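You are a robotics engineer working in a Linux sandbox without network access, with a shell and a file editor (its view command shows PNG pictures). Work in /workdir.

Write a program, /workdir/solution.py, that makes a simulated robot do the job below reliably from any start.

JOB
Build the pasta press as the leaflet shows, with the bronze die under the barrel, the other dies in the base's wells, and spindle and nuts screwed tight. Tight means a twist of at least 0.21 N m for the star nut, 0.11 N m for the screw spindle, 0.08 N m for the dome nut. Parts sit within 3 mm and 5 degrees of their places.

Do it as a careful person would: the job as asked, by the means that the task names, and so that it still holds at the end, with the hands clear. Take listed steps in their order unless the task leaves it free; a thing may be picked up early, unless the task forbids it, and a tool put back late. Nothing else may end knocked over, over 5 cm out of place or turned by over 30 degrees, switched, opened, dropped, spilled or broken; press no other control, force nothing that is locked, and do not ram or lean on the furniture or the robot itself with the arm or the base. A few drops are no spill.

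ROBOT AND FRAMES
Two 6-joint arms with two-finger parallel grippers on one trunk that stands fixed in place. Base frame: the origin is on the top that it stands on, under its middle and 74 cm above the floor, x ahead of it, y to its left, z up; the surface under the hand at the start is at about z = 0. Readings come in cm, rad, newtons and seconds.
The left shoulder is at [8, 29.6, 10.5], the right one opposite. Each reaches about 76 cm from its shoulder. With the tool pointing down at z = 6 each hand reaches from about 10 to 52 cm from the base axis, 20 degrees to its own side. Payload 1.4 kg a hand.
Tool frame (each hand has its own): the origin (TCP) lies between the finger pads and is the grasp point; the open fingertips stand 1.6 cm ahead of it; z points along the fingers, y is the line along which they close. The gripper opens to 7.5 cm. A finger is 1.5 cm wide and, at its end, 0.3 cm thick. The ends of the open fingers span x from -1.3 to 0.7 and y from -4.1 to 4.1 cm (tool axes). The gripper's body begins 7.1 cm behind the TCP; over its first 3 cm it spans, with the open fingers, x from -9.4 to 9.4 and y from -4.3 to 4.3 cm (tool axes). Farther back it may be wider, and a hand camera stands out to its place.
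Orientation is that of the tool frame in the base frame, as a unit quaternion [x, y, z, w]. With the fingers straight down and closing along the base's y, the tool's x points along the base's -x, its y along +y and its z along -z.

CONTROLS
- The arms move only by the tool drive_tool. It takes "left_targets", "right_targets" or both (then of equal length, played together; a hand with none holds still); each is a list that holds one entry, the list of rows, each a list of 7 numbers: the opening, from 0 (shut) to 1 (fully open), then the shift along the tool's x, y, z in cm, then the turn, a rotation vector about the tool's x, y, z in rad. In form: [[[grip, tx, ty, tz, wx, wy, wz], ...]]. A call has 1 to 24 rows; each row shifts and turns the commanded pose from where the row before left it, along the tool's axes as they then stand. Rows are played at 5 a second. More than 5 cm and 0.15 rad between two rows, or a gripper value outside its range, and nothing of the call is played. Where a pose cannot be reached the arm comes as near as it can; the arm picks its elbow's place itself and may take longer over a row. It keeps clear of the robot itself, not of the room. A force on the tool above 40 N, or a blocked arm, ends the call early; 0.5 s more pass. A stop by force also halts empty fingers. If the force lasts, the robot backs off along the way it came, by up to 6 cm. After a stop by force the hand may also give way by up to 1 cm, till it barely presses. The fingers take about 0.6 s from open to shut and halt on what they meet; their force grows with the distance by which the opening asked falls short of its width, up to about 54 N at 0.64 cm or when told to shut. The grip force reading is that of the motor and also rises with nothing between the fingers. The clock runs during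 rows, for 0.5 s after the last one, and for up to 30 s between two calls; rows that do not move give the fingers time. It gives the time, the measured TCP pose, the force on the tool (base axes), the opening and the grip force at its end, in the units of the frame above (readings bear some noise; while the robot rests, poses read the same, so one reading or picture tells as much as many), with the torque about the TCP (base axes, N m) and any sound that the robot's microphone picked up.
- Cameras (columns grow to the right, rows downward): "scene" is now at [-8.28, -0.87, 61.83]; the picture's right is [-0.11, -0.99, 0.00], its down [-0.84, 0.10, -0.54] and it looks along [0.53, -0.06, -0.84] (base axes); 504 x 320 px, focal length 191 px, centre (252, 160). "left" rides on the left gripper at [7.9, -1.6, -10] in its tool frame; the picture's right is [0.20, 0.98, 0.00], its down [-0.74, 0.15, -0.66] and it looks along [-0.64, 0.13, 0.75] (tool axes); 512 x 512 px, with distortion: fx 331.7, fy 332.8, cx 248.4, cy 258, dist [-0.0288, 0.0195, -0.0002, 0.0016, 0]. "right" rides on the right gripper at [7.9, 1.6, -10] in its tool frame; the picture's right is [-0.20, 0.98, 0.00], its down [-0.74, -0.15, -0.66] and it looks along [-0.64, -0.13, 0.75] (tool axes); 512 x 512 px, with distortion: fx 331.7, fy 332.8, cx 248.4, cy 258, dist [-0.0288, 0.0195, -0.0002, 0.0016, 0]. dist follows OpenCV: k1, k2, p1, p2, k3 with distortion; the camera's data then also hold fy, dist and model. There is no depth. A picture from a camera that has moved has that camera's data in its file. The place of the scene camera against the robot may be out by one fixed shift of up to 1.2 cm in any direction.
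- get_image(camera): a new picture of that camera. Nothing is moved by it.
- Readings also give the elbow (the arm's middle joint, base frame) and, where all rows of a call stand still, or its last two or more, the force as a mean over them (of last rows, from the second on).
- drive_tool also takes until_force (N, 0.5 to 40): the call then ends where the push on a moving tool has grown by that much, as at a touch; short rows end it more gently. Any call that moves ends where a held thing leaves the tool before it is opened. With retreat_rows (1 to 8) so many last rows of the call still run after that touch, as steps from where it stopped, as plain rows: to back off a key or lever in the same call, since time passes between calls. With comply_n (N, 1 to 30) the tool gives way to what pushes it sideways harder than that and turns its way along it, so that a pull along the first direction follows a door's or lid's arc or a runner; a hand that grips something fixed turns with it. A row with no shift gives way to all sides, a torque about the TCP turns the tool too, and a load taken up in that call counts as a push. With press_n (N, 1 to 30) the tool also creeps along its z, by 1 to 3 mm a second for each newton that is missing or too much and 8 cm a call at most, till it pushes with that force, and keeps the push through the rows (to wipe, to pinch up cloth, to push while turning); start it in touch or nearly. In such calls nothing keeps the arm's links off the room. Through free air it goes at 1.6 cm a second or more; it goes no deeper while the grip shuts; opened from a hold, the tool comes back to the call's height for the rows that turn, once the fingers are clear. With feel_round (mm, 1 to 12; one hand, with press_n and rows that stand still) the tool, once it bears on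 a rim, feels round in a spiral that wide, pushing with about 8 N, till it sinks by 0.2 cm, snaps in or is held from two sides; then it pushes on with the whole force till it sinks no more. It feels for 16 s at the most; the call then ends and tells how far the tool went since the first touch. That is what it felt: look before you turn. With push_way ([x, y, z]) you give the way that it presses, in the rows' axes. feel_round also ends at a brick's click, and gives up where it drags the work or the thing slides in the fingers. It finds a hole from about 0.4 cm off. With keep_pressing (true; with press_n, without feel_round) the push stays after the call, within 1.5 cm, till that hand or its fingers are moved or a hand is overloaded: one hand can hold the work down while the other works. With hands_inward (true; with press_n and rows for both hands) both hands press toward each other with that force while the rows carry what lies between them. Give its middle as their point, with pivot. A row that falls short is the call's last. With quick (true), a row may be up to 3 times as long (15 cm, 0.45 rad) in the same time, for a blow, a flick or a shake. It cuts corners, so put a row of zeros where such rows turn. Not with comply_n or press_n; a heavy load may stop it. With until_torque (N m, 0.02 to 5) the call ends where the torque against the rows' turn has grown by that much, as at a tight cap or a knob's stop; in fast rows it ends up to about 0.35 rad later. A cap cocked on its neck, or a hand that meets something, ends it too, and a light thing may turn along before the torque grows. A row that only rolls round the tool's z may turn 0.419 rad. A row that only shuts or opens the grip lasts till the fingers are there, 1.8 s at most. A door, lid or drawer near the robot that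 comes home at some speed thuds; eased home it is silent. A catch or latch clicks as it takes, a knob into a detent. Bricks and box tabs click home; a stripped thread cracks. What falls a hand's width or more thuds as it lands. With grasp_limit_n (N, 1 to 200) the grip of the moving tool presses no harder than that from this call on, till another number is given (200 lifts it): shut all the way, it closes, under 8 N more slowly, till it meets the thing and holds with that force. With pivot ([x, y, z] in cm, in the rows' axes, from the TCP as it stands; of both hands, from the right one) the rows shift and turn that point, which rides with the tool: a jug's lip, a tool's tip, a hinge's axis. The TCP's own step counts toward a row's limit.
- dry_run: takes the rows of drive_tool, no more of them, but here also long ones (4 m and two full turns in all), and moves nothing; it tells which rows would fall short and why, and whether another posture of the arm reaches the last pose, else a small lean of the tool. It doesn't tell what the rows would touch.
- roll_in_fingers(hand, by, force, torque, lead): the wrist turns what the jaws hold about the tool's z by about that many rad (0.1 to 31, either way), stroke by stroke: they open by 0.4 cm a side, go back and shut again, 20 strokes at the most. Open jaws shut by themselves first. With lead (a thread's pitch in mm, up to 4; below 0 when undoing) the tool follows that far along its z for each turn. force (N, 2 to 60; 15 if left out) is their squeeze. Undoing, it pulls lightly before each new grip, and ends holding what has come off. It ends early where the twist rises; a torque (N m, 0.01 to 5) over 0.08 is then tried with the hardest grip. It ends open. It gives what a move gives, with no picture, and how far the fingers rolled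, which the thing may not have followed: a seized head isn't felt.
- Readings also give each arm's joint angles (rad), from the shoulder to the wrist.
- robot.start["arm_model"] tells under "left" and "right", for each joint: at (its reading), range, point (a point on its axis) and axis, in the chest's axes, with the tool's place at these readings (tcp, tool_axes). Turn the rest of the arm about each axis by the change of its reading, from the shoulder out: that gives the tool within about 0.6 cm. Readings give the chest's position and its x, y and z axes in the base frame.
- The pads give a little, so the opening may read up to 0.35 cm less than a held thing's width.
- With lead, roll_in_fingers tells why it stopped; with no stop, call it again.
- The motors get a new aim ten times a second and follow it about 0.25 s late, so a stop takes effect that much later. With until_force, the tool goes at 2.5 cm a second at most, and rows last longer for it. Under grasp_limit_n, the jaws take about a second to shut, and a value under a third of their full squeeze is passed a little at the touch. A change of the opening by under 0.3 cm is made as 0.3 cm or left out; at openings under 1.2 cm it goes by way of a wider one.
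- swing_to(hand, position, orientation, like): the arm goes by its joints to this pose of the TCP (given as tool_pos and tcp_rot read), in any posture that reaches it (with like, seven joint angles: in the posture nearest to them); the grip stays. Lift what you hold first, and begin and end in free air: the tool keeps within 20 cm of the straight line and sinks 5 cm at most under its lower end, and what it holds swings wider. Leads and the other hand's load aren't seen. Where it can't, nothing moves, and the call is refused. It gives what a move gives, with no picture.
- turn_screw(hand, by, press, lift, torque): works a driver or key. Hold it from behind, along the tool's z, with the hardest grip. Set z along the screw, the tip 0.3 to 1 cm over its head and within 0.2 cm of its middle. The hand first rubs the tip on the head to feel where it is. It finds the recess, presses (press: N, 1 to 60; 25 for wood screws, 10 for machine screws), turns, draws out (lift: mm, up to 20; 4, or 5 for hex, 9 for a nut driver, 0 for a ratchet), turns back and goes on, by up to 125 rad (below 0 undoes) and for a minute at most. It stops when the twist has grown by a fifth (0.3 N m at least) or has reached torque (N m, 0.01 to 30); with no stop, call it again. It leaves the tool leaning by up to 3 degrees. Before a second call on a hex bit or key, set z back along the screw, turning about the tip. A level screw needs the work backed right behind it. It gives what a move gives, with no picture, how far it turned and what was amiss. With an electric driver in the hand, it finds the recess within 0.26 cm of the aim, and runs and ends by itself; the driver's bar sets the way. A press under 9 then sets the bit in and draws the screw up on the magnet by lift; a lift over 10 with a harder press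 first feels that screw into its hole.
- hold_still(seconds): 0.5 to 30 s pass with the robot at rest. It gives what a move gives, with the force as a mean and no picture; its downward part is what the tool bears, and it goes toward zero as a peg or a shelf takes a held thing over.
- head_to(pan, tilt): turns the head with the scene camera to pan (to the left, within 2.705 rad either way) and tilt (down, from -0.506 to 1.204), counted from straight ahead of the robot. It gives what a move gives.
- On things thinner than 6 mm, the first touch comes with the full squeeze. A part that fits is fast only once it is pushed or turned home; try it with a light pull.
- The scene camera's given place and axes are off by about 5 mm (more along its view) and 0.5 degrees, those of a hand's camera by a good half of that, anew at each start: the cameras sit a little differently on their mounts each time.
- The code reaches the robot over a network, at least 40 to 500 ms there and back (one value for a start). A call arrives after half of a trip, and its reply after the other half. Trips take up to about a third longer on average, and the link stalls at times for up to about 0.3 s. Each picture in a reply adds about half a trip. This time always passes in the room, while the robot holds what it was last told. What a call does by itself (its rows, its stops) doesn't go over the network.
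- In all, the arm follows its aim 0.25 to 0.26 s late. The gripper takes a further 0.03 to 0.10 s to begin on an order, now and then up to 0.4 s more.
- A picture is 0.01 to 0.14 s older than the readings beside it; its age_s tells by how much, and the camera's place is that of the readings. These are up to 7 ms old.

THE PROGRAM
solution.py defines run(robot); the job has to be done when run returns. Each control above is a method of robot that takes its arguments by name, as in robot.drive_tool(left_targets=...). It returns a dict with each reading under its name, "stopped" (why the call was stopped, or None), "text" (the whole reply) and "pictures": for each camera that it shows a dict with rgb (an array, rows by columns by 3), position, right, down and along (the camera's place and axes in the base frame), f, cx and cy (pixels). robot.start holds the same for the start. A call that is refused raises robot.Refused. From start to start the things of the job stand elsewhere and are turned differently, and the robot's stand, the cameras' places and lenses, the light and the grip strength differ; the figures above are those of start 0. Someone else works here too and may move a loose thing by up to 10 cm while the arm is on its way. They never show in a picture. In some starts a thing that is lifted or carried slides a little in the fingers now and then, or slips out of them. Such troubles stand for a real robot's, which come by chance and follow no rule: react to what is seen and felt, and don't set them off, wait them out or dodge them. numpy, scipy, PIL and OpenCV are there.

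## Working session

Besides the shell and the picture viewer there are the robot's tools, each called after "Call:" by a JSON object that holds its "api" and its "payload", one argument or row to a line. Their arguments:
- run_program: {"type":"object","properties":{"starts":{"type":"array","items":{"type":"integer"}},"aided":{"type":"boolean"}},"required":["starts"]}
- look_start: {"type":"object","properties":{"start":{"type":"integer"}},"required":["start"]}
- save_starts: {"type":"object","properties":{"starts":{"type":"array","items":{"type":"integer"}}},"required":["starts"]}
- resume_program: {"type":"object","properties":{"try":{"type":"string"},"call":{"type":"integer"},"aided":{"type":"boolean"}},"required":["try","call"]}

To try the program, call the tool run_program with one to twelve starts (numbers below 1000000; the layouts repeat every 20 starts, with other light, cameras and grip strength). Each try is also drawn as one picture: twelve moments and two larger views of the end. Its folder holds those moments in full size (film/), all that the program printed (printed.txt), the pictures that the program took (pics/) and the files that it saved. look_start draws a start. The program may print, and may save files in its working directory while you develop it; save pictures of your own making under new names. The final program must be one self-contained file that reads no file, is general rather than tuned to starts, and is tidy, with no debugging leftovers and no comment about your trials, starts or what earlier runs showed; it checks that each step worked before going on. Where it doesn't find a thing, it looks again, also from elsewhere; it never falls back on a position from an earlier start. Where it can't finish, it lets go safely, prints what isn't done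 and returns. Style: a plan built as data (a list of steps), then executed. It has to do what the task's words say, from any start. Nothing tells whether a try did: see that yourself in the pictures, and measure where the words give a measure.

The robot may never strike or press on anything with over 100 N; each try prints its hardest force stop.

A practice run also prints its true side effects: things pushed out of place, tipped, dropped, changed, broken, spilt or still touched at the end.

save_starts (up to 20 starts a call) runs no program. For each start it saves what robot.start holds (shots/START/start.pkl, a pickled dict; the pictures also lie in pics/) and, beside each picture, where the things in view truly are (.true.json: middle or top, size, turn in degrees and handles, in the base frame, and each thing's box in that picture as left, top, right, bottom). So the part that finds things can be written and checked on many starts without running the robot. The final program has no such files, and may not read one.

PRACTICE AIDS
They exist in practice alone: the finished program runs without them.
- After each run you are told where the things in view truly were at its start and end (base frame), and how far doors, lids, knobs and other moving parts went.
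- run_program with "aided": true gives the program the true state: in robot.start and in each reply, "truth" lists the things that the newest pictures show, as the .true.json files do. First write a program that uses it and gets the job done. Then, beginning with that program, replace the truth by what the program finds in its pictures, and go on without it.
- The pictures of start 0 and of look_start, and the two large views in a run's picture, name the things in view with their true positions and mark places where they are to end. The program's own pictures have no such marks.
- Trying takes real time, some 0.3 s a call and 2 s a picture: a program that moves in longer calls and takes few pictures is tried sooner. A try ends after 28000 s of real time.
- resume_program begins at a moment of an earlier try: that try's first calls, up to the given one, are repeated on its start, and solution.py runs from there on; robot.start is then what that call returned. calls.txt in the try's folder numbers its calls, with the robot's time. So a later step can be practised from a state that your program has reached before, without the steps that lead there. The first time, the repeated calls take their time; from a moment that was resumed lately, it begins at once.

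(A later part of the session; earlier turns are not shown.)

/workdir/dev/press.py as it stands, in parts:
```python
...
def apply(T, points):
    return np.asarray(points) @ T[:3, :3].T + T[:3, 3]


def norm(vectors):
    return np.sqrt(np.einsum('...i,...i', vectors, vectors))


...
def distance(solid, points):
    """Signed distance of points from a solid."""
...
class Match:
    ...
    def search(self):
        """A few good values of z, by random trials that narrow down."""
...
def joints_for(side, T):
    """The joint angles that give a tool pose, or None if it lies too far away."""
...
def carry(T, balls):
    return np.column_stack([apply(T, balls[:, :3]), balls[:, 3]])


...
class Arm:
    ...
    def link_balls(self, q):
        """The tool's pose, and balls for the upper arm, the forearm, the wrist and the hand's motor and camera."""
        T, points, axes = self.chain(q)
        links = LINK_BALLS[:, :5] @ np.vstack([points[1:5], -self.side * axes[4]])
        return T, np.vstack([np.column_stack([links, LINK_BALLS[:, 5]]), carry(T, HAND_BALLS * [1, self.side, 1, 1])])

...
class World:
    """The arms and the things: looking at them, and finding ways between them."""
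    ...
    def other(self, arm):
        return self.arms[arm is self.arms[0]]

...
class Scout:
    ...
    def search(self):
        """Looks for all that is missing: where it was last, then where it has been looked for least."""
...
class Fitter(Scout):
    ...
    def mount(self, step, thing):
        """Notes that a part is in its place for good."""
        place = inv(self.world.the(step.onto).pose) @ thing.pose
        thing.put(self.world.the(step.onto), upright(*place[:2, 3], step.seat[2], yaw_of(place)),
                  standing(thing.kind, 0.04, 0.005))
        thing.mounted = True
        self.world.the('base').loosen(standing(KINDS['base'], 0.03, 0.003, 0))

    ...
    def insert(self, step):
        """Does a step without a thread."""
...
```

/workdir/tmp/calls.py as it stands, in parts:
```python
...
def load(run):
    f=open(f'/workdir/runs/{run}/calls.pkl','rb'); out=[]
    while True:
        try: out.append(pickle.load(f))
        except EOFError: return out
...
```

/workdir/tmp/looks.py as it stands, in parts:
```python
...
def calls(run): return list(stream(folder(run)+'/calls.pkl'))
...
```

```bash
cd /workdir/tmp && cat > foot2.py <<'E'
from looks import *
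import re
class Rb: pass
rb=Rb(); rb.start=calls('028')[0][2]; w=World(rb); res=[]
for name,own,p,u,az,tilt,width,text,oq in pickle.load(open('../runs/028_start140/probe.pkl','rb')):
    a=w.arms[name=='right']; m=re.search(r'\(row (\d+): ([^;]*); short by ([\d.]+)',text)
    if not m: print('?',own,text[:100]); continue
    row,why,short=int(m[1]),m[2],float(m[3]); r=17-(row-8)+short
    if row<=9 or 'meet' not in why: res.append((9,own,row,why)); continue
    T=aim(p+r*u,az,tilt); q=joints_for(a.side,T); a.mount.relative=a.foot; a.offsets.values=-SAG
    fine=np.vstack([(FINGER_POINTS+[0,width/2,0])*[1,s,1] for s in BOTH]+[RAIL_POINTS]); fine=carry(T,np.insert(fine,3,0,1))
    balls=np.vstack([a.link_balls(q)[1][8:],fine]); g=norm(balls[:,:2]-p[:2])-balls[:,3]
    bands=[round(float(g[(balls[:,2]>=lo)&(balls[:,2]<hi)].min(initial=99)),1) for lo,hi in ((0,3),(3,6),(6,9),(9,12),(12,15),(15,18))]
    g[balls[:,2]-balls[:,3]>15]=99; k=np.argmin(g)
    print(name[0],'own' if own else '   ',why[19:30],'z',p[2],'tilt',tilt,'ang',round(np.degrees(np.arctan2(u[1],u[0]))),'r %.1f'%r,bands,'tool',apply(inv(T),balls[k,:3]).round(1))
import collections; print(collections.Counter((o,r<=9,y) for _,o,r,y in res))
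E
python3 foot2.py | sort -k4,4 -k1,1 | cut -c1-150 | head -130
```

```text
l     the other a z 1.0 tilt 20 ang 65 r 13.4 [11.1, 10.2, 7.7, 6.4, 7.5, 11.0] tool [-9.2  3.1 -5.9]
l     the other a z 1.0 tilt 30 ang 25 r 13.2 [10.5, 9.7, 8.5, 8.2, 8.3, 11.5] tool [-7.6 -4.4 -5.8]
l     the other a z 1.0 tilt 30 ang 26 r 12.4 [9.5, 8.0, 7.8, 7.9, 8.6, 8.8] tool [-0.5 -4.3 -5.8]
l     the other a z 1.0 tilt 40 ang 9 r 13.0 [9.6, 8.7, 7.8, 7.5, 7.5, 12.3] tool [-7.6 -5.4 -5.8]
l     the other a z 1.0 tilt 45 ang 15 r 12.8 [10.1, 9.3, 8.4, 8.0, 8.0, 12.9] tool [-9.  -4.6 -5.8]
l     the other a z 1.0 tilt 45 ang 17 r 13.1 [9.2, 8.7, 7.8, 6.9, 7.1, 14.3] tool [-9.  -5.8 -5.8]
l     the other a z 1.0 tilt 45 ang 18 r 13.1 [9.2, 8.9, 7.9, 6.9, 7.2, 14.8] tool [-9.  -5.8 -5.8]
l     the other a z 1.0 tilt 50 ang -4 r 13.1 [7.4, 5.9, 5.9, 6.9, 8.0, 8.7] tool [ 0.9 -5.8 -7.1]
l     the other a z 1.0 tilt 50 ang 23 r 12.0 [8.1, 8.2, 7.5, 6.5, 7.0, 15.3] tool [-9.  -5.8 -5.8]
l     the other a z 12.0 tilt 45 ang 15 r 10.5 [99.0, 99.0, 99.0, 6.8, 6.3, 5.4] tool [-1.  -4.5 -2.9]
l     the other a z 12.0 tilt 45 ang 57 r 9.6 [99.0, 99.0, 99.0, 6.8, 6.9, 7.4] tool [-0.7 -3.5  1.6]
l     the other a z 12.0 tilt 45 ang 68 r 11.9 [99.0, 99.0, 99.0, 9.3, 9.3, 8.8] tool [-1.1 -2.1  0.9]
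l     the other a z 12.0 tilt 50 ang -3 r 11.2 [99.0, 99.0, 99.0, 7.3, 4.7, 4.5] tool [ 0.9 -5.6 -5.3]
l     the other a z 12.0 tilt 50 ang 42 r 7.6 [99.0, 99.0, 99.0, 4.9, 5.1, 5.9] tool [-0.7 -3.5  1.6]
l     the other a z 12.0 tilt 50 ang 60 r 7.4 [99.0, 99.0, 99.0, 6.1, 6.3, 7.0] tool [-0.7 -2.7  1.5]
l     the other a z 2.0 tilt 30 ang 34 r 13.8 [9.9, 9.3, 8.1, 7.0, 7.0, 11.4] tool [-9.  -5.8 -5.8]
l     the other a z 2.0 tilt 30 ang 36 r 12.9 [10.0, 8.3, 7.9, 8.0, 8.5, 9.5] tool [-0.6 -4.6 -7.1]
l     the other a z 2.0 tilt 40 ang -1 r 12.9 [10.6, 9.5, 8.6, 8.6, 8.6, 8.7] tool [-4.8 -4.4 -5.8]
l     the other a z 4.0 tilt 30 ang 17 r 12.7 [10.3, 9.8, 8.7, 8.1, 8.0, 8.4] tool [-5.  -4.6 -7.1]
l     the other a z 4.0 tilt 40 ang 16 r 12.4 [9.2, 8.9, 8.4, 7.4, 6.2, 6.4] tool [-9.  -5.3 -5.8]
l     the other a z 7.0 tilt 30 ang 31 r 11.7 [99.0, 8.5, 8.2, 7.2, 6.2, 6.1] tool [-4.8 -5.3 -5.8]
l     the other a z 7.0 tilt 40 ang 16 r 11.5 [99.0, 7.8, 7.6, 6.9, 5.9, 5.1] tool [-6.3 -5.3 -4.9]
l     the other a z 7.0 tilt 45 ang -1 r 11.4 [99.0, 9.3, 9.0, 8.0, 7.2, 7.0] tool [-5.4 -4.3 -5.9]
l     the other a z 7.0 tilt 45 ang 15 r 9.7 [99.0, 7.1, 6.6, 6.9, 6.4, 5.1] tool [-6.3 -4.9 -4.9]
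l     the other a z 7.0 tilt 50 ang 1 r 14.3 [99.0, 11.9, 8.5, 6.2, 6.6, 7.9] tool [ 0.9 -5.8 -7.1]
l     the other a z 7.0 tilt 50 ang 10 r 11.0 [99.0, 8.4, 8.2, 8.1, 7.3, 6.3] tool [-6.3 -4.2 -4.9]
l     the other a z 7.0 tilt 50 ang 24 r 10.0 [99.0, 7.7, 7.4, 7.7, 7.3, 6.1] tool [-6.3 -3.9 -4.9]
l     the other a z 9.0 tilt 30 ang 37 r 10.5 [99.0, 99.0, 6.8, 6.5, 5.6, 3.7] tool [-4.4 -4.8 -3.7]
l     the other a z 9.0 tilt 30 ang 54 r 10.1 [99.0, 99.0, 8.5, 8.3, 8.0, 6.0] tool [-4.4 -1.7 -3.7]
l     the other a z 9.0 tilt 30 ang 69 r 12.1 [99.0, 99.0, 8.7, 8.3, 7.6, 5.5] tool [-4.4 -4.8 -3.7]
l     the other a z 9.0 tilt 45 ang 41 r 8.6 [99.0, 99.0, 6.2, 6.3, 6.7, 6.5] tool [-0.7 -2.4  1.6]
l     the other a z 9.0 tilt 45 ang 48 r 8.5 [99.0, 99.0, 6.3, 6.5, 7.0, 6.9] tool [-0.7 -3.1  1.6]
l     the other a z 9.0 tilt 50 ang 34 r 8.6 [99.0, 99.0, 5.7, 5.9, 6.6, 6.9] tool [-0.7 -3.5  1.5]
l     the other a z 9.0 tilt 50 ang 45 r 10.4 [99.0, 99.0, 6.5, 6.6, 6.6, 6.0] tool [-0.7 -3.5  1.6]
l     the other a z 9.0 tilt 50 ang 58 r 12.6 [99.0, 99.0, 10.4, 10.1, 9.2, 8.4] tool [-4.1 -3.6 -4.4]
r     the other a z 1.0 tilt 30 ang -34 r 14.3 [11.5, 10.8, 9.3, 8.5, 8.8, 13.0] tool [-9.   4.4 -5.8]
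r     the other a z 1.0 tilt 50 ang -16 r 12.9 [8.8, 7.9, 7.5, 7.5, 7.7, 11.9] tool [-6.5  5.3 -7.1]
r     the other a z 12.0 tilt 40 ang -40 r 10.2 [99.0, 99.0, 99.0, 6.9, 5.7, 4.7] tool [ 0.9  4.7 -4.4]
r     the other a z 12.0 tilt 45 ang -31 r 9.8 [99.0, 99.0, 99.0, 7.0, 7.0, 6.6] tool [-0.7  2.4  1.6]
r     the other a z 12.0 tilt 45 ang -54 r 9.4 [99.0, 99.0, 99.0, 7.0, 7.1, 7.5] tool [-0.7  2.4  1.6]
r     the other a z 12.0 tilt 45 ang -66 r 13.3 [99.0, 99.0, 99.0, 9.5, 9.4, 8.7] tool [-2.4  3.8 -0.9]
r     the other a z 12.0 tilt 50 ang -17 r 10.4 [99.0, 99.0, 99.0, 7.5, 7.6, 7.8] tool [-0.7  2.3  1.6]
r     the other a z 12.0 tilt 50 ang -20 r 11.6 [99.0, 99.0, 99.0, 7.7, 4.7, 4.4] tool [ 0.9  5.6 -5.3]
r     the other a z 12.0 tilt 50 ang -45 r 8.0 [99.0, 99.0, 99.0, 5.4, 5.6, 6.3] tool [-0.7  2.3  1.5]
r     the other a z 12.0 tilt 50 ang -54 r 9.0 [99.0, 99.0, 99.0, 6.0, 6.2, 6.8] tool [-0.7  3.   1.6]
r     the other a z 2.0 tilt 20 ang -70 r 13.8 [11.2, 10.6, 8.7, 6.3, 7.1, 8.2] tool [-9.2 -4.3 -5.9]
r     the other a z 2.0 tilt 40 ang -28 r 13.0 [10.0, 7.9, 7.8, 8.0, 8.4, 9.4] tool [-0.5  4.7 -5.8]
r     the other a z 2.0 tilt 50 ang -21 r 12.7 [10.4, 9.8, 8.9, 8.3, 8.3, 8.7] tool [-9.   4.4 -5.8]
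r     the other a z 4.0 tilt 30 ang -19 r 12.7 [9.1, 8.7, 7.6, 6.9, 6.9, 8.4] tool [-5.   5.8 -7.1]
r     the other a z 4.0 tilt 30 ang -26 r 12.8 [9.6, 9.2, 8.3, 7.3, 7.1, 8.2] tool [-6.2  5.4 -5.8]
r     the other a z 4.0 tilt 30 ang -27 r 12.5 [9.5, 8.9, 8.4, 7.0, 5.1, 6.8] tool [-9.   5.8 -5.8]
r     the other a z 4.0 tilt 40 ang -36 r 12.4 [9.3, 8.4, 7.2, 7.0, 7.0, 8.0] tool [-3.3  5.3 -5.8]
r     the other a z 4.0 tilt 40 ang -7 r 12.4 [9.8, 9.5, 8.9, 7.9, 7.1, 7.2] tool [-9.   4.7 -5.8]
r     the other a z 4.0 tilt 45 ang -7 r 13.4 [10.4, 7.7, 6.2, 6.4, 7.6, 8.8] tool [ 0.9  5.8 -7.1]
r     the other a z 4.0 tilt 50 ang -25 r 12.2 [9.1, 8.5, 7.7, 7.0, 6.9, 6.9] tool [-7.6  5.4 -5.8]
r     the other a z 4.0 tilt 50 ang -3 r 12.2 [10.1, 9.7, 9.0, 8.2, 7.8, 7.8] tool [-9.   4.4 -5.8]
r     the other a z 4.0 tilt 50 ang -5 r 13.4 [10.2, 7.9, 6.9, 6.9, 7.2, 8.5] tool [-2.   5.8 -7.1]
r     the other a z 4.0 tilt 50 ang 10 r 12.4 [10.3, 9.9, 9.1, 8.3, 8.0, 8.0] tool [-9.   4.4 -5.8]
r     the other a z 4.0 tilt 50 ang 7 r 12.4 [10.3, 9.6, 8.8, 8.1, 8.1, 8.1] tool [-7.9  4.3 -7.1]
r     the other a z 7.0 tilt 30 ang -39 r 11.5 [99.0, 8.0, 7.4, 6.7, 5.3, 4.2] tool [-6.4  5.6 -5.3]
r     the other a z 7.0 tilt 45 ang -11 r 13.9 [99.0, 10.8, 8.3, 6.8, 6.9, 8.1] tool [ 0.9  5.8 -7.1]
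r     the other a z 7.0 tilt 45 ang -23 r 11.6 [99.0, 8.0, 7.8, 6.8, 6.0, 5.8] tool [-4.8  5.8 -5.8]
r     the other a z 7.0 tilt 45 ang -38 r 11.1 [99.0, 7.5, 7.2, 6.2, 5.4, 5.3] tool [-4.8  5.8 -5.8]
r     the other a z 7.0 tilt 50 ang -17 r 10.6 [99.0, 8.0, 7.8, 7.7, 7.0, 6.0] tool [-6.3  4.2 -4.9]
r     the other a z 7.0 tilt 50 ang -7 r 11.7 [99.0, 9.6, 8.8, 7.9, 7.4, 7.3] tool [-4.8  4.3 -5.8]
r     the other a z 9.0 tilt 30 ang -57 r 11.6 [99.0, 99.0, 9.2, 9.0, 8.7, 6.7] tool [-4.4  4.8 -3.7]
r     the other a z 9.0 tilt 30 ang -58 r 11.1 [99.0, 99.0, 8.3, 7.9, 7.1, 5.2] tool [-4.4  3.6 -3.7]
r     the other a z 9.0 tilt 45 ang -36 r 8.9 [99.0, 99.0, 6.3, 6.4, 6.7, 6.2] tool [-0.7  2.4  1.5]
r     the other a z 9.0 tilt 45 ang -58 r 8.1 [99.0, 99.0, 6.5, 6.6, 7.2, 7.1] tool [-0.7  2.8  1.6]
r     the other a z 9.0 tilt 45 ang -69 r 11.8 [99.0, 99.0, 8.0, 8.0, 7.8, 7.0] tool [-4.4  4.8 -3.7]
r     the other a z 9.0 tilt 50 ang -23 r 11.3 [99.0, 99.0, 7.5, 6.7, 5.9, 5.5] tool [-2.8  5.6 -5.3]
r     the other a z 9.0 tilt 50 ang -56 r 9.9 [99.0, 99.0, 7.3, 7.3, 7.3, 6.7] tool [-4.4  3.3 -3.7]
r     the other a z 9.0 tilt 50 ang -8 r 13.2 [99.0, 99.0, 9.8, 6.4, 5.7, 6.5] tool [ 0.9  5.4 -7.1]
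Counter({(True, True, "the arm would meet the robot's body"): 8, (False, True, "the arm would meet the robot's body"): 1})
l own the robot's z 1.0 tilt 0 ang 28 r 13.0 [11.6, 11.5, 11.5, 5.0, 6.4, 13.6] tool [  8.7  -1.7 -10.9]
l own the robot's z 1.0 tilt 10 ang 39 r 12.0 [9.1, 7.5, 6.9, 7.2, 9.5, 9.9] tool [ 0.9 -4.6 -7.1]
l own the robot's z 2.0 tilt 20 ang -61 r 16.2 [13.7, 11.9, 10.8, 10.7, 12.6, 12.9] tool [ 0.5 -4.3 -9.3]
l own the robot's z 4.0 tilt 0 ang -77 r 13.4 [12.5, 12.3, 12.3, 12.3, 4.4, 6.1] tool [  8.7  -1.7 -10.9]
l own the robot's z 4.0 tilt 0 ang 17 r 12.0 [8.8, 8.4, 7.3, 7.0, 6.9, 7.8] tool [  8.7  -1.7 -10.9]
l own the robot's z 4.0 tilt 10 ang -26 r 13.3 [10.1, 9.8, 8.4, 7.9, 8.9, 10.7] tool [ 0.9 -5.3 -5.8]
l own the robot's z 4.0 tilt 10 ang -91 r 13.9 [11.7, 11.1, 9.9, 9.4, 5.1, 10.0] tool [  8.7  -1.7 -10.9]
l own the robot's z 4.0 tilt 10 ang 80 r 15.8 [13.4, 12.9, 11.3, 10.7, 11.0, 13.9] tool [ 0.9  4.6 -7.1]
l own the robot's z 4.0 tilt 20 ang -17 r 12.0 [9.9, 8.6, 7.0, 6.3, 6.5, 9.0] tool [ 0.9  5.4 -7.1]
l own the robot's z 7.0 tilt 0 ang 50 r 14.0 [99.0, 13.3, 13.1, 13.1, 13.1, 3.5] tool [ 0.9 -0.6 -5.9]
l own the robot's z 9.0 tilt 0 ang -36 r 11.5 [99.0, 99.0, 8.9, 8.1, 7.0, 7.0] tool [ 0.9  4.6 -5.8]
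r own the robot's z 1.0 tilt 10 ang 72 r 12.4 [9.9, 8.6, 8.0, 8.1, 9.8, 10.9] tool [ 0.9 -4.7 -7.1]
r own the robot's z 1.0 tilt 10 ang 93 r 14.9 [12.5, 11.3, 10.7, 8.9, 12.0, 13.5] tool [  8.7   1.7 -10.9]
r own the robot's z 1.0 tilt 20 ang 24 r 12.9 [8.5, 6.7, 6.3, 7.6, 9.9, 9.6] tool [ 0.9 -5.8 -7.1]
r own the robot's z 12.0 tilt 20 ang -5 r 12.4 [99.0, 99.0, 99.0, 11.2, 10.2, 9.2] tool [ 0.9  3.3 -3. ]
r own the robot's z 4.0 tilt 0 ang 93 r 15.4 [13.0, 12.6, 11.4, 11.0, 10.0, 11.1] tool [  8.7   1.7 -10.9]
r own the robot's z 4.0 tilt 10 ang -4 r 12.5 [10.3, 9.7, 8.3, 7.6, 6.7, 9.2] tool [  8.7   1.7 -10.9]
r own the robot's z 4.0 tilt 10 ang -93 r 16.0 [12.4, 12.0, 10.5, 10.0, 11.5, 13.5] tool [ 0.9 -5.8 -7.1]
r own the robot's z 4.0 tilt 10 ang 68 r 15.4 [12.2, 11.9, 10.5, 10.0, 11.0, 12.8] tool [ 0.9  5.3 -5.8]
r own the robot's z 7.0 tilt 0 ang 31 r 12.1 [99.0, 9.7, 9.3, 8.0, 7.6, 8.0] tool [ 0.9  4.6 -5.8]
r own the robot's z 7.0 tilt 10 ang -12 r 12.6 [99.0, 10.8, 10.2, 9.0, 8.4, 4.2] tool [  8.7   1.7 -10.9]
r own the robot's z 7.0 tilt 20 ang 8 r 11.6 [99.0, 9.3, 7.9, 6.4, 5.1, 5.7] tool [  8.7   1.7 -10.9]
r own the robot's z 9.0 tilt 0 ang -88 r 11.6 [99.0, 99.0, 9.4, 8.5, 7.2, 7.2] tool [ 0.9  4.4 -5.8]
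r own the robot's z 9.0 tilt 0 ang 21 r 10.0 [99.0, 99.0, 7.4, 6.9, 6.6, 6.6] tool [ 0.9  5.8 -5.8]
r own the robot's z 9.0 tilt 10 ang -46 r 11.0 [99.0, 99.0, 8.1, 7.0, 5.8, 5.6] tool [ 0.9  5.3 -5.8]
r own the robot's z 9.0 tilt 20 ang -39 r 11.0 [99.0, 99.0, 8.8, 7.6, 5.9, 5.4] tool [ 0.9  4.3 -5.8]
l     the robot's z 1.0 tilt 30 ang 24 r 13.4 [9.3, 7.1, 7.0, 8.1, 9.7, 8.7] tool [ 0.9 -5.3 -7.1]
l     the robot's z 1.0 tilt 30 ang 48 r 15.7 [13.1, 12.0, 11.3, 11.3, 11.4, 12.9] tool [-5.  -4.4 -7.1]
l     the robot's z 1.0 tilt 30 ang 58 r 14.2 [12.0, 11.8, 10.6, 8.6, 9.8, 14.3] tool [-9.2 -4.3 -5.9]
l     the robot's z 1.0 tilt 40 ang -2 r 14.9 [10.7, 8.1, 8.0, 8.8, 9.3, 8.4] tool [ 0.5 -4.3 -9.3]
l     the robot's z 1.0 tilt 45 ang 42 r 12.2 [9.8, 10.3, 10.2, 8.9, 9.6, 16.8] tool [-9.2 -4.3 -5.9]
l     the robot's z 1.0 tilt 45 ang 44 r 13.1 [9.8, 10.1, 9.6, 8.2, 8.8, 16.9] tool [-9.  -5.8 -5.8]
l     the robot's z 1.0 tilt 45 ang 55 r 12.2 [10.5, 11.0, 11.1, 9.7, 10.5, 17.2] tool [-9.2 -1.8 -5.9]
l     the robot's z 1.0 tilt 45 ang 56 r 14.8 [11.4, 11.0, 10.1, 9.0, 9.3, 16.6] tool [-9.  -5.3 -5.8]
l     the robot's z 1.0 tilt 45 ang 72 r 14.1 [11.4, 11.9, 11.8, 10.5, 11.1, 18.6] tool [-9.  -5.8 -5.8]
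l     the robot's z 1.0 tilt 50 ang 19 r 13.6 [8.2, 6.4, 6.6, 7.6, 8.5, 8.4] tool [ -8.6  -2.7 -16.6]
l     the robot's z 2.0 tilt 45 ang 39 r 12.1 [9.6, 9.8, 9.9, 8.6, 7.8, 10.1] tool [-9.2 -4.3 -5.9]
l     the robot's z 2.0 tilt 45 ang 60 r 15.4 [12.9, 12.6, 11.8, 10.9, 10.6, 11.4] tool [-9.  -4.3 -5.8]
l     the robot's z 4.0 tilt 20 ang 75 r 16.0 [13.7, 13.0, 11.6, 9.5, 8.7, 9.3] tool [-9.2 -4.3 -5.9]
l     the robot's z 4.0 tilt 30 ang 36 r 11.9 [9.8, 9.3, 8.7, 7.3, 5.3, 6.3] tool [-9.2 -4.3 -5.9]
l     the robot's z 4.0 tilt 30 ang 62 r 15.2 [13.0, 12.6, 11.7, 10.6, 10.4, 10.5] tool [-7.6 -4.4 -5.8]
l     the robot's z 4.0 tilt 40 ang 36 r 12.4 [9.2, 8.9, 8.3, 7.2, 6.4, 6.5] tool [-9.  -5.4 -5.8]
l     the robot's z 4.0 tilt 40 ang 47 r 11.5 [10.4, 9.9, 10.2, 9.8, 8.2, 8.8] tool [-9.2 -0.6 -5.9]
l     the robot's z 4.0 tilt 40 ang 53 r 13.6 [11.1, 10.8, 10.4, 9.3, 8.0, 8.3] tool [-9.  -4.6 -5.8]
l     the robot's z 4.0 tilt 40 ang 65 r 11.8 [10.5, 10.1, 10.4, 10.0, 8.4, 9.0] tool [-9.2  1.8 -5.9]
l     the robot's z 4.0 tilt 40 ang 70 r 14.7 [12.7, 12.4, 12.4, 11.5, 9.9, 10.5] tool [-9.2 -4.3 -5.9]
l     the robot's z 4.0 tilt 45 ang 31 r 11.0 [8.0, 7.6, 7.5, 6.7, 5.5, 5.9] tool [-9.  -5.3 -5.8]
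l     the robot's z 4.0 tilt 45 ang 36 r 12.3 [8.7, 8.4, 8.1, 7.2, 6.1, 6.4] tool [-9.  -5.8 -5.8]
l     the robot's z 4.0 tilt 45 ang 43 r 12.1 [10.3, 9.8, 10.2, 9.8, 8.4, 9.1] tool [-9.2 -4.3 -5.9]
l     the robot's z 4.0 tilt 45 ang 49 r 13.0 [10.9, 10.4, 10.7, 10.2, 8.8, 9.4] tool [-9.  -4.6 -5.8]
l     the robot's z 4.0 tilt 45 ang 54 r 12.7 [11.3, 10.7, 11.2, 11.3, 10.0, 10.7] tool [-9.2 -3.1 -5.9]
l     the robot's z 4.0 tilt 45 ang 55 r 14.0 [10.9, 10.6, 10.2, 9.3, 8.2, 8.6] tool [-9.  -5.4 -5.8]
l     the robot's z 4.0 tilt 50 ang 50 r 12.5 [11.0, 10.4, 11.2, 11.8, 10.7, 11.5] tool [-0.7 -3.2  1.5]
l     the robot's z 4.0 tilt 50 ang 51 r 13.1 [11.2, 10.7, 11.4, 11.6, 10.5, 11.2] tool [-9.2 -4.3 -5.9]
l     the robot's z 4.0 tilt 50 ang 52 r 12.0 [10.9, 10.4, 11.2, 11.7, 10.6, 11.4] tool [-0.7 -2.1  1.5]
l     the robot's z 4.0 tilt 50 ang 55 r 13.0 [11.5, 11.0, 11.7, 12.2, 11.1, 11.9] tool [-0.7 -2.1  1.5]
```

```bash
cd /workdir/tmp && cat > foot3.py <<'E'
from looks import *
import re
from scipy.optimize import least_squares
class Rb: pass
rb=Rb(); rb.start=calls('028')[0][2]; w=World(rb); D=[]
for name,own,p,u,az,tilt,width,text,oq in pickle.load(open('../runs/028_start140/probe.pkl','rb')):
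    a=w.arms[name=='right']; m=re.search(r'\(row (\d+): ([^;]*); short by ([\d.]+)',text)
    if not m: continue
    row,why,short=int(m[1]),m[2],float(m[3]); r=17-(row-8)+short
    if row<=9 or 'meet' not in why: continue
    T=aim(p+r*u,az,tilt); q=joints_for(a.side,T); a.mount.relative=a.foot; a.offsets.values=-SAG
    fine=np.vstack([(FINGER_POINTS+[0,width/2,0])*[1,s,1] for s in BOTH]+[RAIL_POINTS]); fine=carry(T,np.insert(fine,3,0,1))
    balls=np.vstack([a.link_balls(q)[1][8:],fine]); o=a if own else w.other(a)
    D.append(dict(body='body' in why,own=own,balls=balls,p=p*[1,1,0],T=T,side=o.side,oq=oq,q=q,short=short,width=width,name=name))
if __name__=='__main__':
  B=[d for d in D if d['body']]
  def gap(x,d):
    g=distance(box(x[0],x[1],-5,x[2],x=x[4]),d['balls'][:,:3]-d['p'])-d['balls'][:,3]; return g
  for sel in (B,):
    r=least_squares(lambda x:[gap(x,d).min()-x[3] for d in sel],[3.7,10,7,2,0],loss='soft_l1',f_scale=.3); print(r.x,np.std(r.fun))
    for d,f in sorted(zip(sel,r.fun),key=lambda t:t[1]):
        k=np.argmin(gap(r.x,d)); print('%.1f'%f,d['name'][0],d['own'],d['short'],(d['balls'][k,:3]-d['p']).round(1),apply(inv(d['T']),d['balls'][k,:3]).round(1),d['width'])
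E
python3 foot3.py
```

```text
[ 21.11  26.76  23.65 -14.31   0.58] 0.5529070267639945
-1.3 r False 0.8 [  9.1 -13.9  10.8] [ -4.4   0.  -10. ] 4.1
-1.3 l False 0.6 [ 9.1  7.5 10.8] [ -4.4   0.  -10. ] 5.5
-1.2 l False 1.2 [ 8.8 13.5 11.2] [ -4.4   0.  -10. ] 3.5
-0.9 r True 0.4 [-6.   7.8 10.2] [  8.7   1.7 -10.9] 4.1
-0.9 l True 1.0 [-0.8 10.8 10.2] [  8.7  -1.7 -10.9] 4.1
-0.8 r False 1.0 [  9.2 -13.8  11.5] [ -4.4   0.  -10. ] 3.5
-0.7 r False 0.4 [  4.8 -10.9   9.1] [  2.6   0.8 -11.5] 3.5
-0.7 r False 1.0 [ 7.6 -9.1  9.1] [  1.4   0.7 -11.5] 4.1
-0.6 l False 0.4 [ 4.9 10.9  9.1] [  3.8  -1.  -11.5] 5.5
-0.6 r False 0.8 [ 9.8 -9.2 11.2] [ -4.4  -0.  -10. ] 5.5
-0.5 r True 0.9 [ 5.1 12.6  9.7] [  6.2   1.3 -11.5] 6.4
-0.5 l False 1.2 [ 7.8 13.2 11.9] [ -4.4   0.  -10. ] 6.4
-0.5 l False 0.7 [ 9.6 12.6 11.9] [ -4.4  -0.  -10. ] 3.5
-0.5 l False 1.1 [ 9.9 13.  11.2] [ -4.4   0.  -10. ] 6.4
-0.3 r False 0.4 [ 7.9 -9.2  9. ] [  0.2   0.6 -11.5] 5.5
-0.2 r False 0.9 [  5.3 -13.7  12.2] [ -4.4   0.  -10. ] 5.5
-0.1 l False 1.1 [10.3 11.5 12.2] [ -4.4  -0.  -10. ] 3.5
-0.0 r False 1.3 [ 6.4 -9.5  9.3] [-1.6  1.8 -5.9] 6.4
-0.0 l False 1.3 [5.2 9.3 9.3] [-1.6 -4.3 -5.9] 6.4
-0.0 r False 0.6 [ 7.2 -9.1  9.3] [-1.6  1.8 -5.9] 3.5
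-0.0 l False 1.0 [ 2.9 12.2  9.3] [-1.6 -4.3 -5.9] 5.5
-0.0 l False 1.0 [5.3 9.  9.3] [-1.6 -4.3 -5.9] 5.5
-0.0 r False 0.6 [  4.3 -12.3   9.3] [-1.6  3.1 -5.9] 3.5
-0.0 l False 1.1 [ 6.8 12.1  9.3] [-1.6 -3.1 -5.9] 3.5
-0.0 l False 1.1 [ 6.5 11.9  9.3] [-3.3 -2.1 -4.4] 4.1
-0.0 r False 0.8 [ 6.5 -9.2  9.3] [-3.3  2.7 -4.4] 3.5
-0.0 r False 0.4 [  7.1 -10.1   9.3] [-3.3  2.1 -4.4] 4.1
-0.0 l False 1.0 [ 6.4 11.6  9.3] [-3.3 -2.1 -4.4] 4.1
-0.0 r False 0.6 [ 6.5 -7.9  9.3] [-3.3  3.  -4.4] 4.1
-0.0 l False 0.5 [ 5.6 12.1  9.3] [-3.3 -3.2 -4.4] 6.4
-0.0 r True 0.9 [-8.   7.1 10.2] [  8.7   1.7 -10.9] 4.1
0.0 l False 0.9 [6.4 7.  9.3] [-0.1 -3.2 -3. ] 6.4
0.0 r False 0.4 [ 4.9 -9.9  9.3] [-0.1  2.7 -3. ] 5.5
0.0 r True 0.4 [-2.  11.   9.3] [ 0.9  4.4 -5.3] 4.1
0.0 l True 0.4 [  5.7 -10.9   9.3] [ 0.9  3.2 -5.3] 6.4
0.0 l True 1.0 [ 7.2 -0.1  9.3] [ 0.9 -5.6 -5.3] 6.4
0.0 r False 0.8 [ 6.  -9.8  9.3] [-2.4  2.1 -0.9] 4.1
0.0 l False 1.0 [6.4 8.6 9.3] [-2.4 -2.  -0.9] 4.1
0.0 r False 0.8 [  2.3 -10.7   9.3] [-2.4  3.2 -0.9] 6.4
0.0 l True 1.3 [ 7.3 -3.5  9.3] [-0.3 -5.1 -5.3] 5.5
0.0 r True 1.0 [ -0.8 -10.4   9.3] [-0.3 -5.6 -5.3] 6.4
0.0 l True 0.8 [ 0.7 11.6  9.3] [-0.3  4.4 -5.3] 4.1
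0.0 l True 0.9 [ -2.1 -11.7   9.3] [-0.3 -2.8 -5.3] 5.5
0.0 r True 0.4 [ 5.1 11.5  9.3] [-0.3  2.8 -5.3] 5.5
0.0 l False 1.1 [ 1.3 12.2  9.3] [-6.4 -3.2 -5.3] 6.4
0.0 l False 0.8 [ 6.3 10.2  9.3] [-6.4 -2.8 -5.3] 5.5
0.0 r False 0.7 [ 5.6 -5.2  9.3] [-6.4  4.4 -5.3] 4.1
0.0 l False 1.2 [6.3 8.6 9.3] [-6.4 -2.8 -5.3] 5.5
0.0 l False 1.2 [ 5.7 12.4  9.3] [-2.2 -1.8 -4.9] 3.5
0.0 l False 0.9 [6.1 8.7 9.3] [-2.2 -3.9 -4.9] 3.5
0.0 r False 1.3 [  3.3 -12.3   9.3] [-6.4  3.2 -5.3] 6.4
0.0 r False 0.4 [ 5.5 -9.7  9.3] [-6.4  3.2 -5.3] 6.4
0.0 r False 1.0 [ 5.4 -6.3  9.3] [-6.4  4.4 -5.3] 4.1
0.0 r False 0.4 [ 6.6 -8.6  9.3] [-6.3  3.8 -4.9] 5.5
0.0 r False 1.1 [  7.1 -10.    9.4] [-1.9  3.1 -9.3] 6.4
0.0 l False 1.0 [ 6.1 12.5  9.3] [-3.3 -1.8 -4.4] 3.5
0.0 r True 1.0 [6.1 4.4 9.3] [ 0.8  3.2 -0.3] 6.4
0.0 r True 0.6 [-0.2 -9.8  9.3] [ 0.8  1.7 -0.3] 3.5
0.0 l True 0.5 [ 7.4 -4.9  9.3] [ 0.8  2.6 -0.3] 4.1
0.0 l True 1.2 [  5.4 -12.3   9.4] [-2.  -3.1 -7.1] 3.5
0.1 r True 1.0 [ 7.4 -4.6  9.3] [-0.3  3.3 -0.3] 5.5
0.1 l False 0.5 [ 4.5 10.7  9.4] [-2.4 -2.8 -0.9] 5.5
0.1 r False 1.1 [  6.5 -10.8   9.4] [-5.4  1.8 -5.9] 6.4
0.1 l False 1.0 [ 2.  12.1  9.2] [-3.3 -3.6 -4.4] 3.5
0.1 l True 1.0 [ 7.1 -0.8  9.2] [ 0.9  4.3 -5.9] 5.5
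0.1 r False 0.4 [  4.7 -12.2   9.4] [-3.3  2.7 -4.4] 5.5
0.1 l False 1.0 [ 6.6 10.8  9.4] [-3.3 -2.  -4.4] 4.1
0.1 l False 0.7 [ 5.3 12.   9.4] [-3.3 -2.8 -4.4] 5.5
0.1 r True 1.1 [7.4 5.8 9.2] [ 0.   3.  -2.2] 4.1
0.1 l True 1.0 [ 7.2 11.3  9.2] [ 0.9  1.8 -2.2] 3.5
0.1 l False 0.4 [ 6.3 12.2  9.4] [-5.2 -1.7 -5.3] 3.5
0.1 l False 0.6 [ 6.1 10.6  9.5] [-3.3 -2.  -4.4] 4.1
0.1 r False 0.7 [ 7.5 -8.   9.5] [-3.3  1.8 -4.4] 3.5
0.1 l False 0.4 [7.3 6.9 9.5] [-3.3 -2.8 -4.4] 5.5
0.1 l False 0.8 [ 6.5 10.1  9.5] [-3.3  1.8 -4.4] 3.5
0.1 l False 0.5 [6.6 9.8 9.5] [-3.3 -1.8 -4.4] 3.5
0.1 r False 1.2 [  5.1 -11.3   9.5] [-3.3  3.2 -4.4] 6.4
0.1 r True 0.6 [7.4 2.7 9.5] [ 0.9  3.8 -2.9] 6.4
0.2 r True 1.0 [ 7.2 -5.3  9.6] [ 0.8  1.7 -0.9] 3.5
0.3 r False 1.0 [ 8.6 -4.8  8.2] [  0.2   0.6 -11.5] 3.5
0.3 l False 0.7 [ 3.4 12.5  9.6] [-4.4 -1.8 -3.7] 3.5
0.4 r True 0.5 [7.8 0.9 9.6] [ 0.9  4.6 -5.8] 4.1
0.4 r False 0.5 [ 8.7 -5.7  8.2] [  0.2   0.6 -11.5] 4.1
0.5 r False 0.4 [  2.  -12.9   8.8] [-3.9  3.4 -3. ] 5.5
0.5 l False 0.9 [8.7 6.7 8.1] [  2.6  -0.8 -11.5] 4.1
0.6 l True 1.0 [8.  8.6 9.2] [ 0.6  4.3 -8.2] 3.5
1.8 r True 0.6 [ 9.2  0.2 11.2] [ 0.9  3.9 -4.4] 4.1
3.5 r True 0.4 [10.9  1.4 12.6] [ 0.8  2.6 -0.9] 4.1
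```

```bash
cd /workdir; ls; wc -l src/*.py
```

```text
build.py
dev
pics
runs
shots
solution.py
src
src_v27
start0
tmp
   220 src/10_geometry.py
   110 src/20_parts.py
    45 src/25_plan.py
   291 src/30_vision.py
   108 src/40_belief.py
   362 src/50_arm.py
   402 src/60_world.py
   157 src/70_planner.py
   112 src/75_scout.py
   434 src/80_job.py
  2241 total
```

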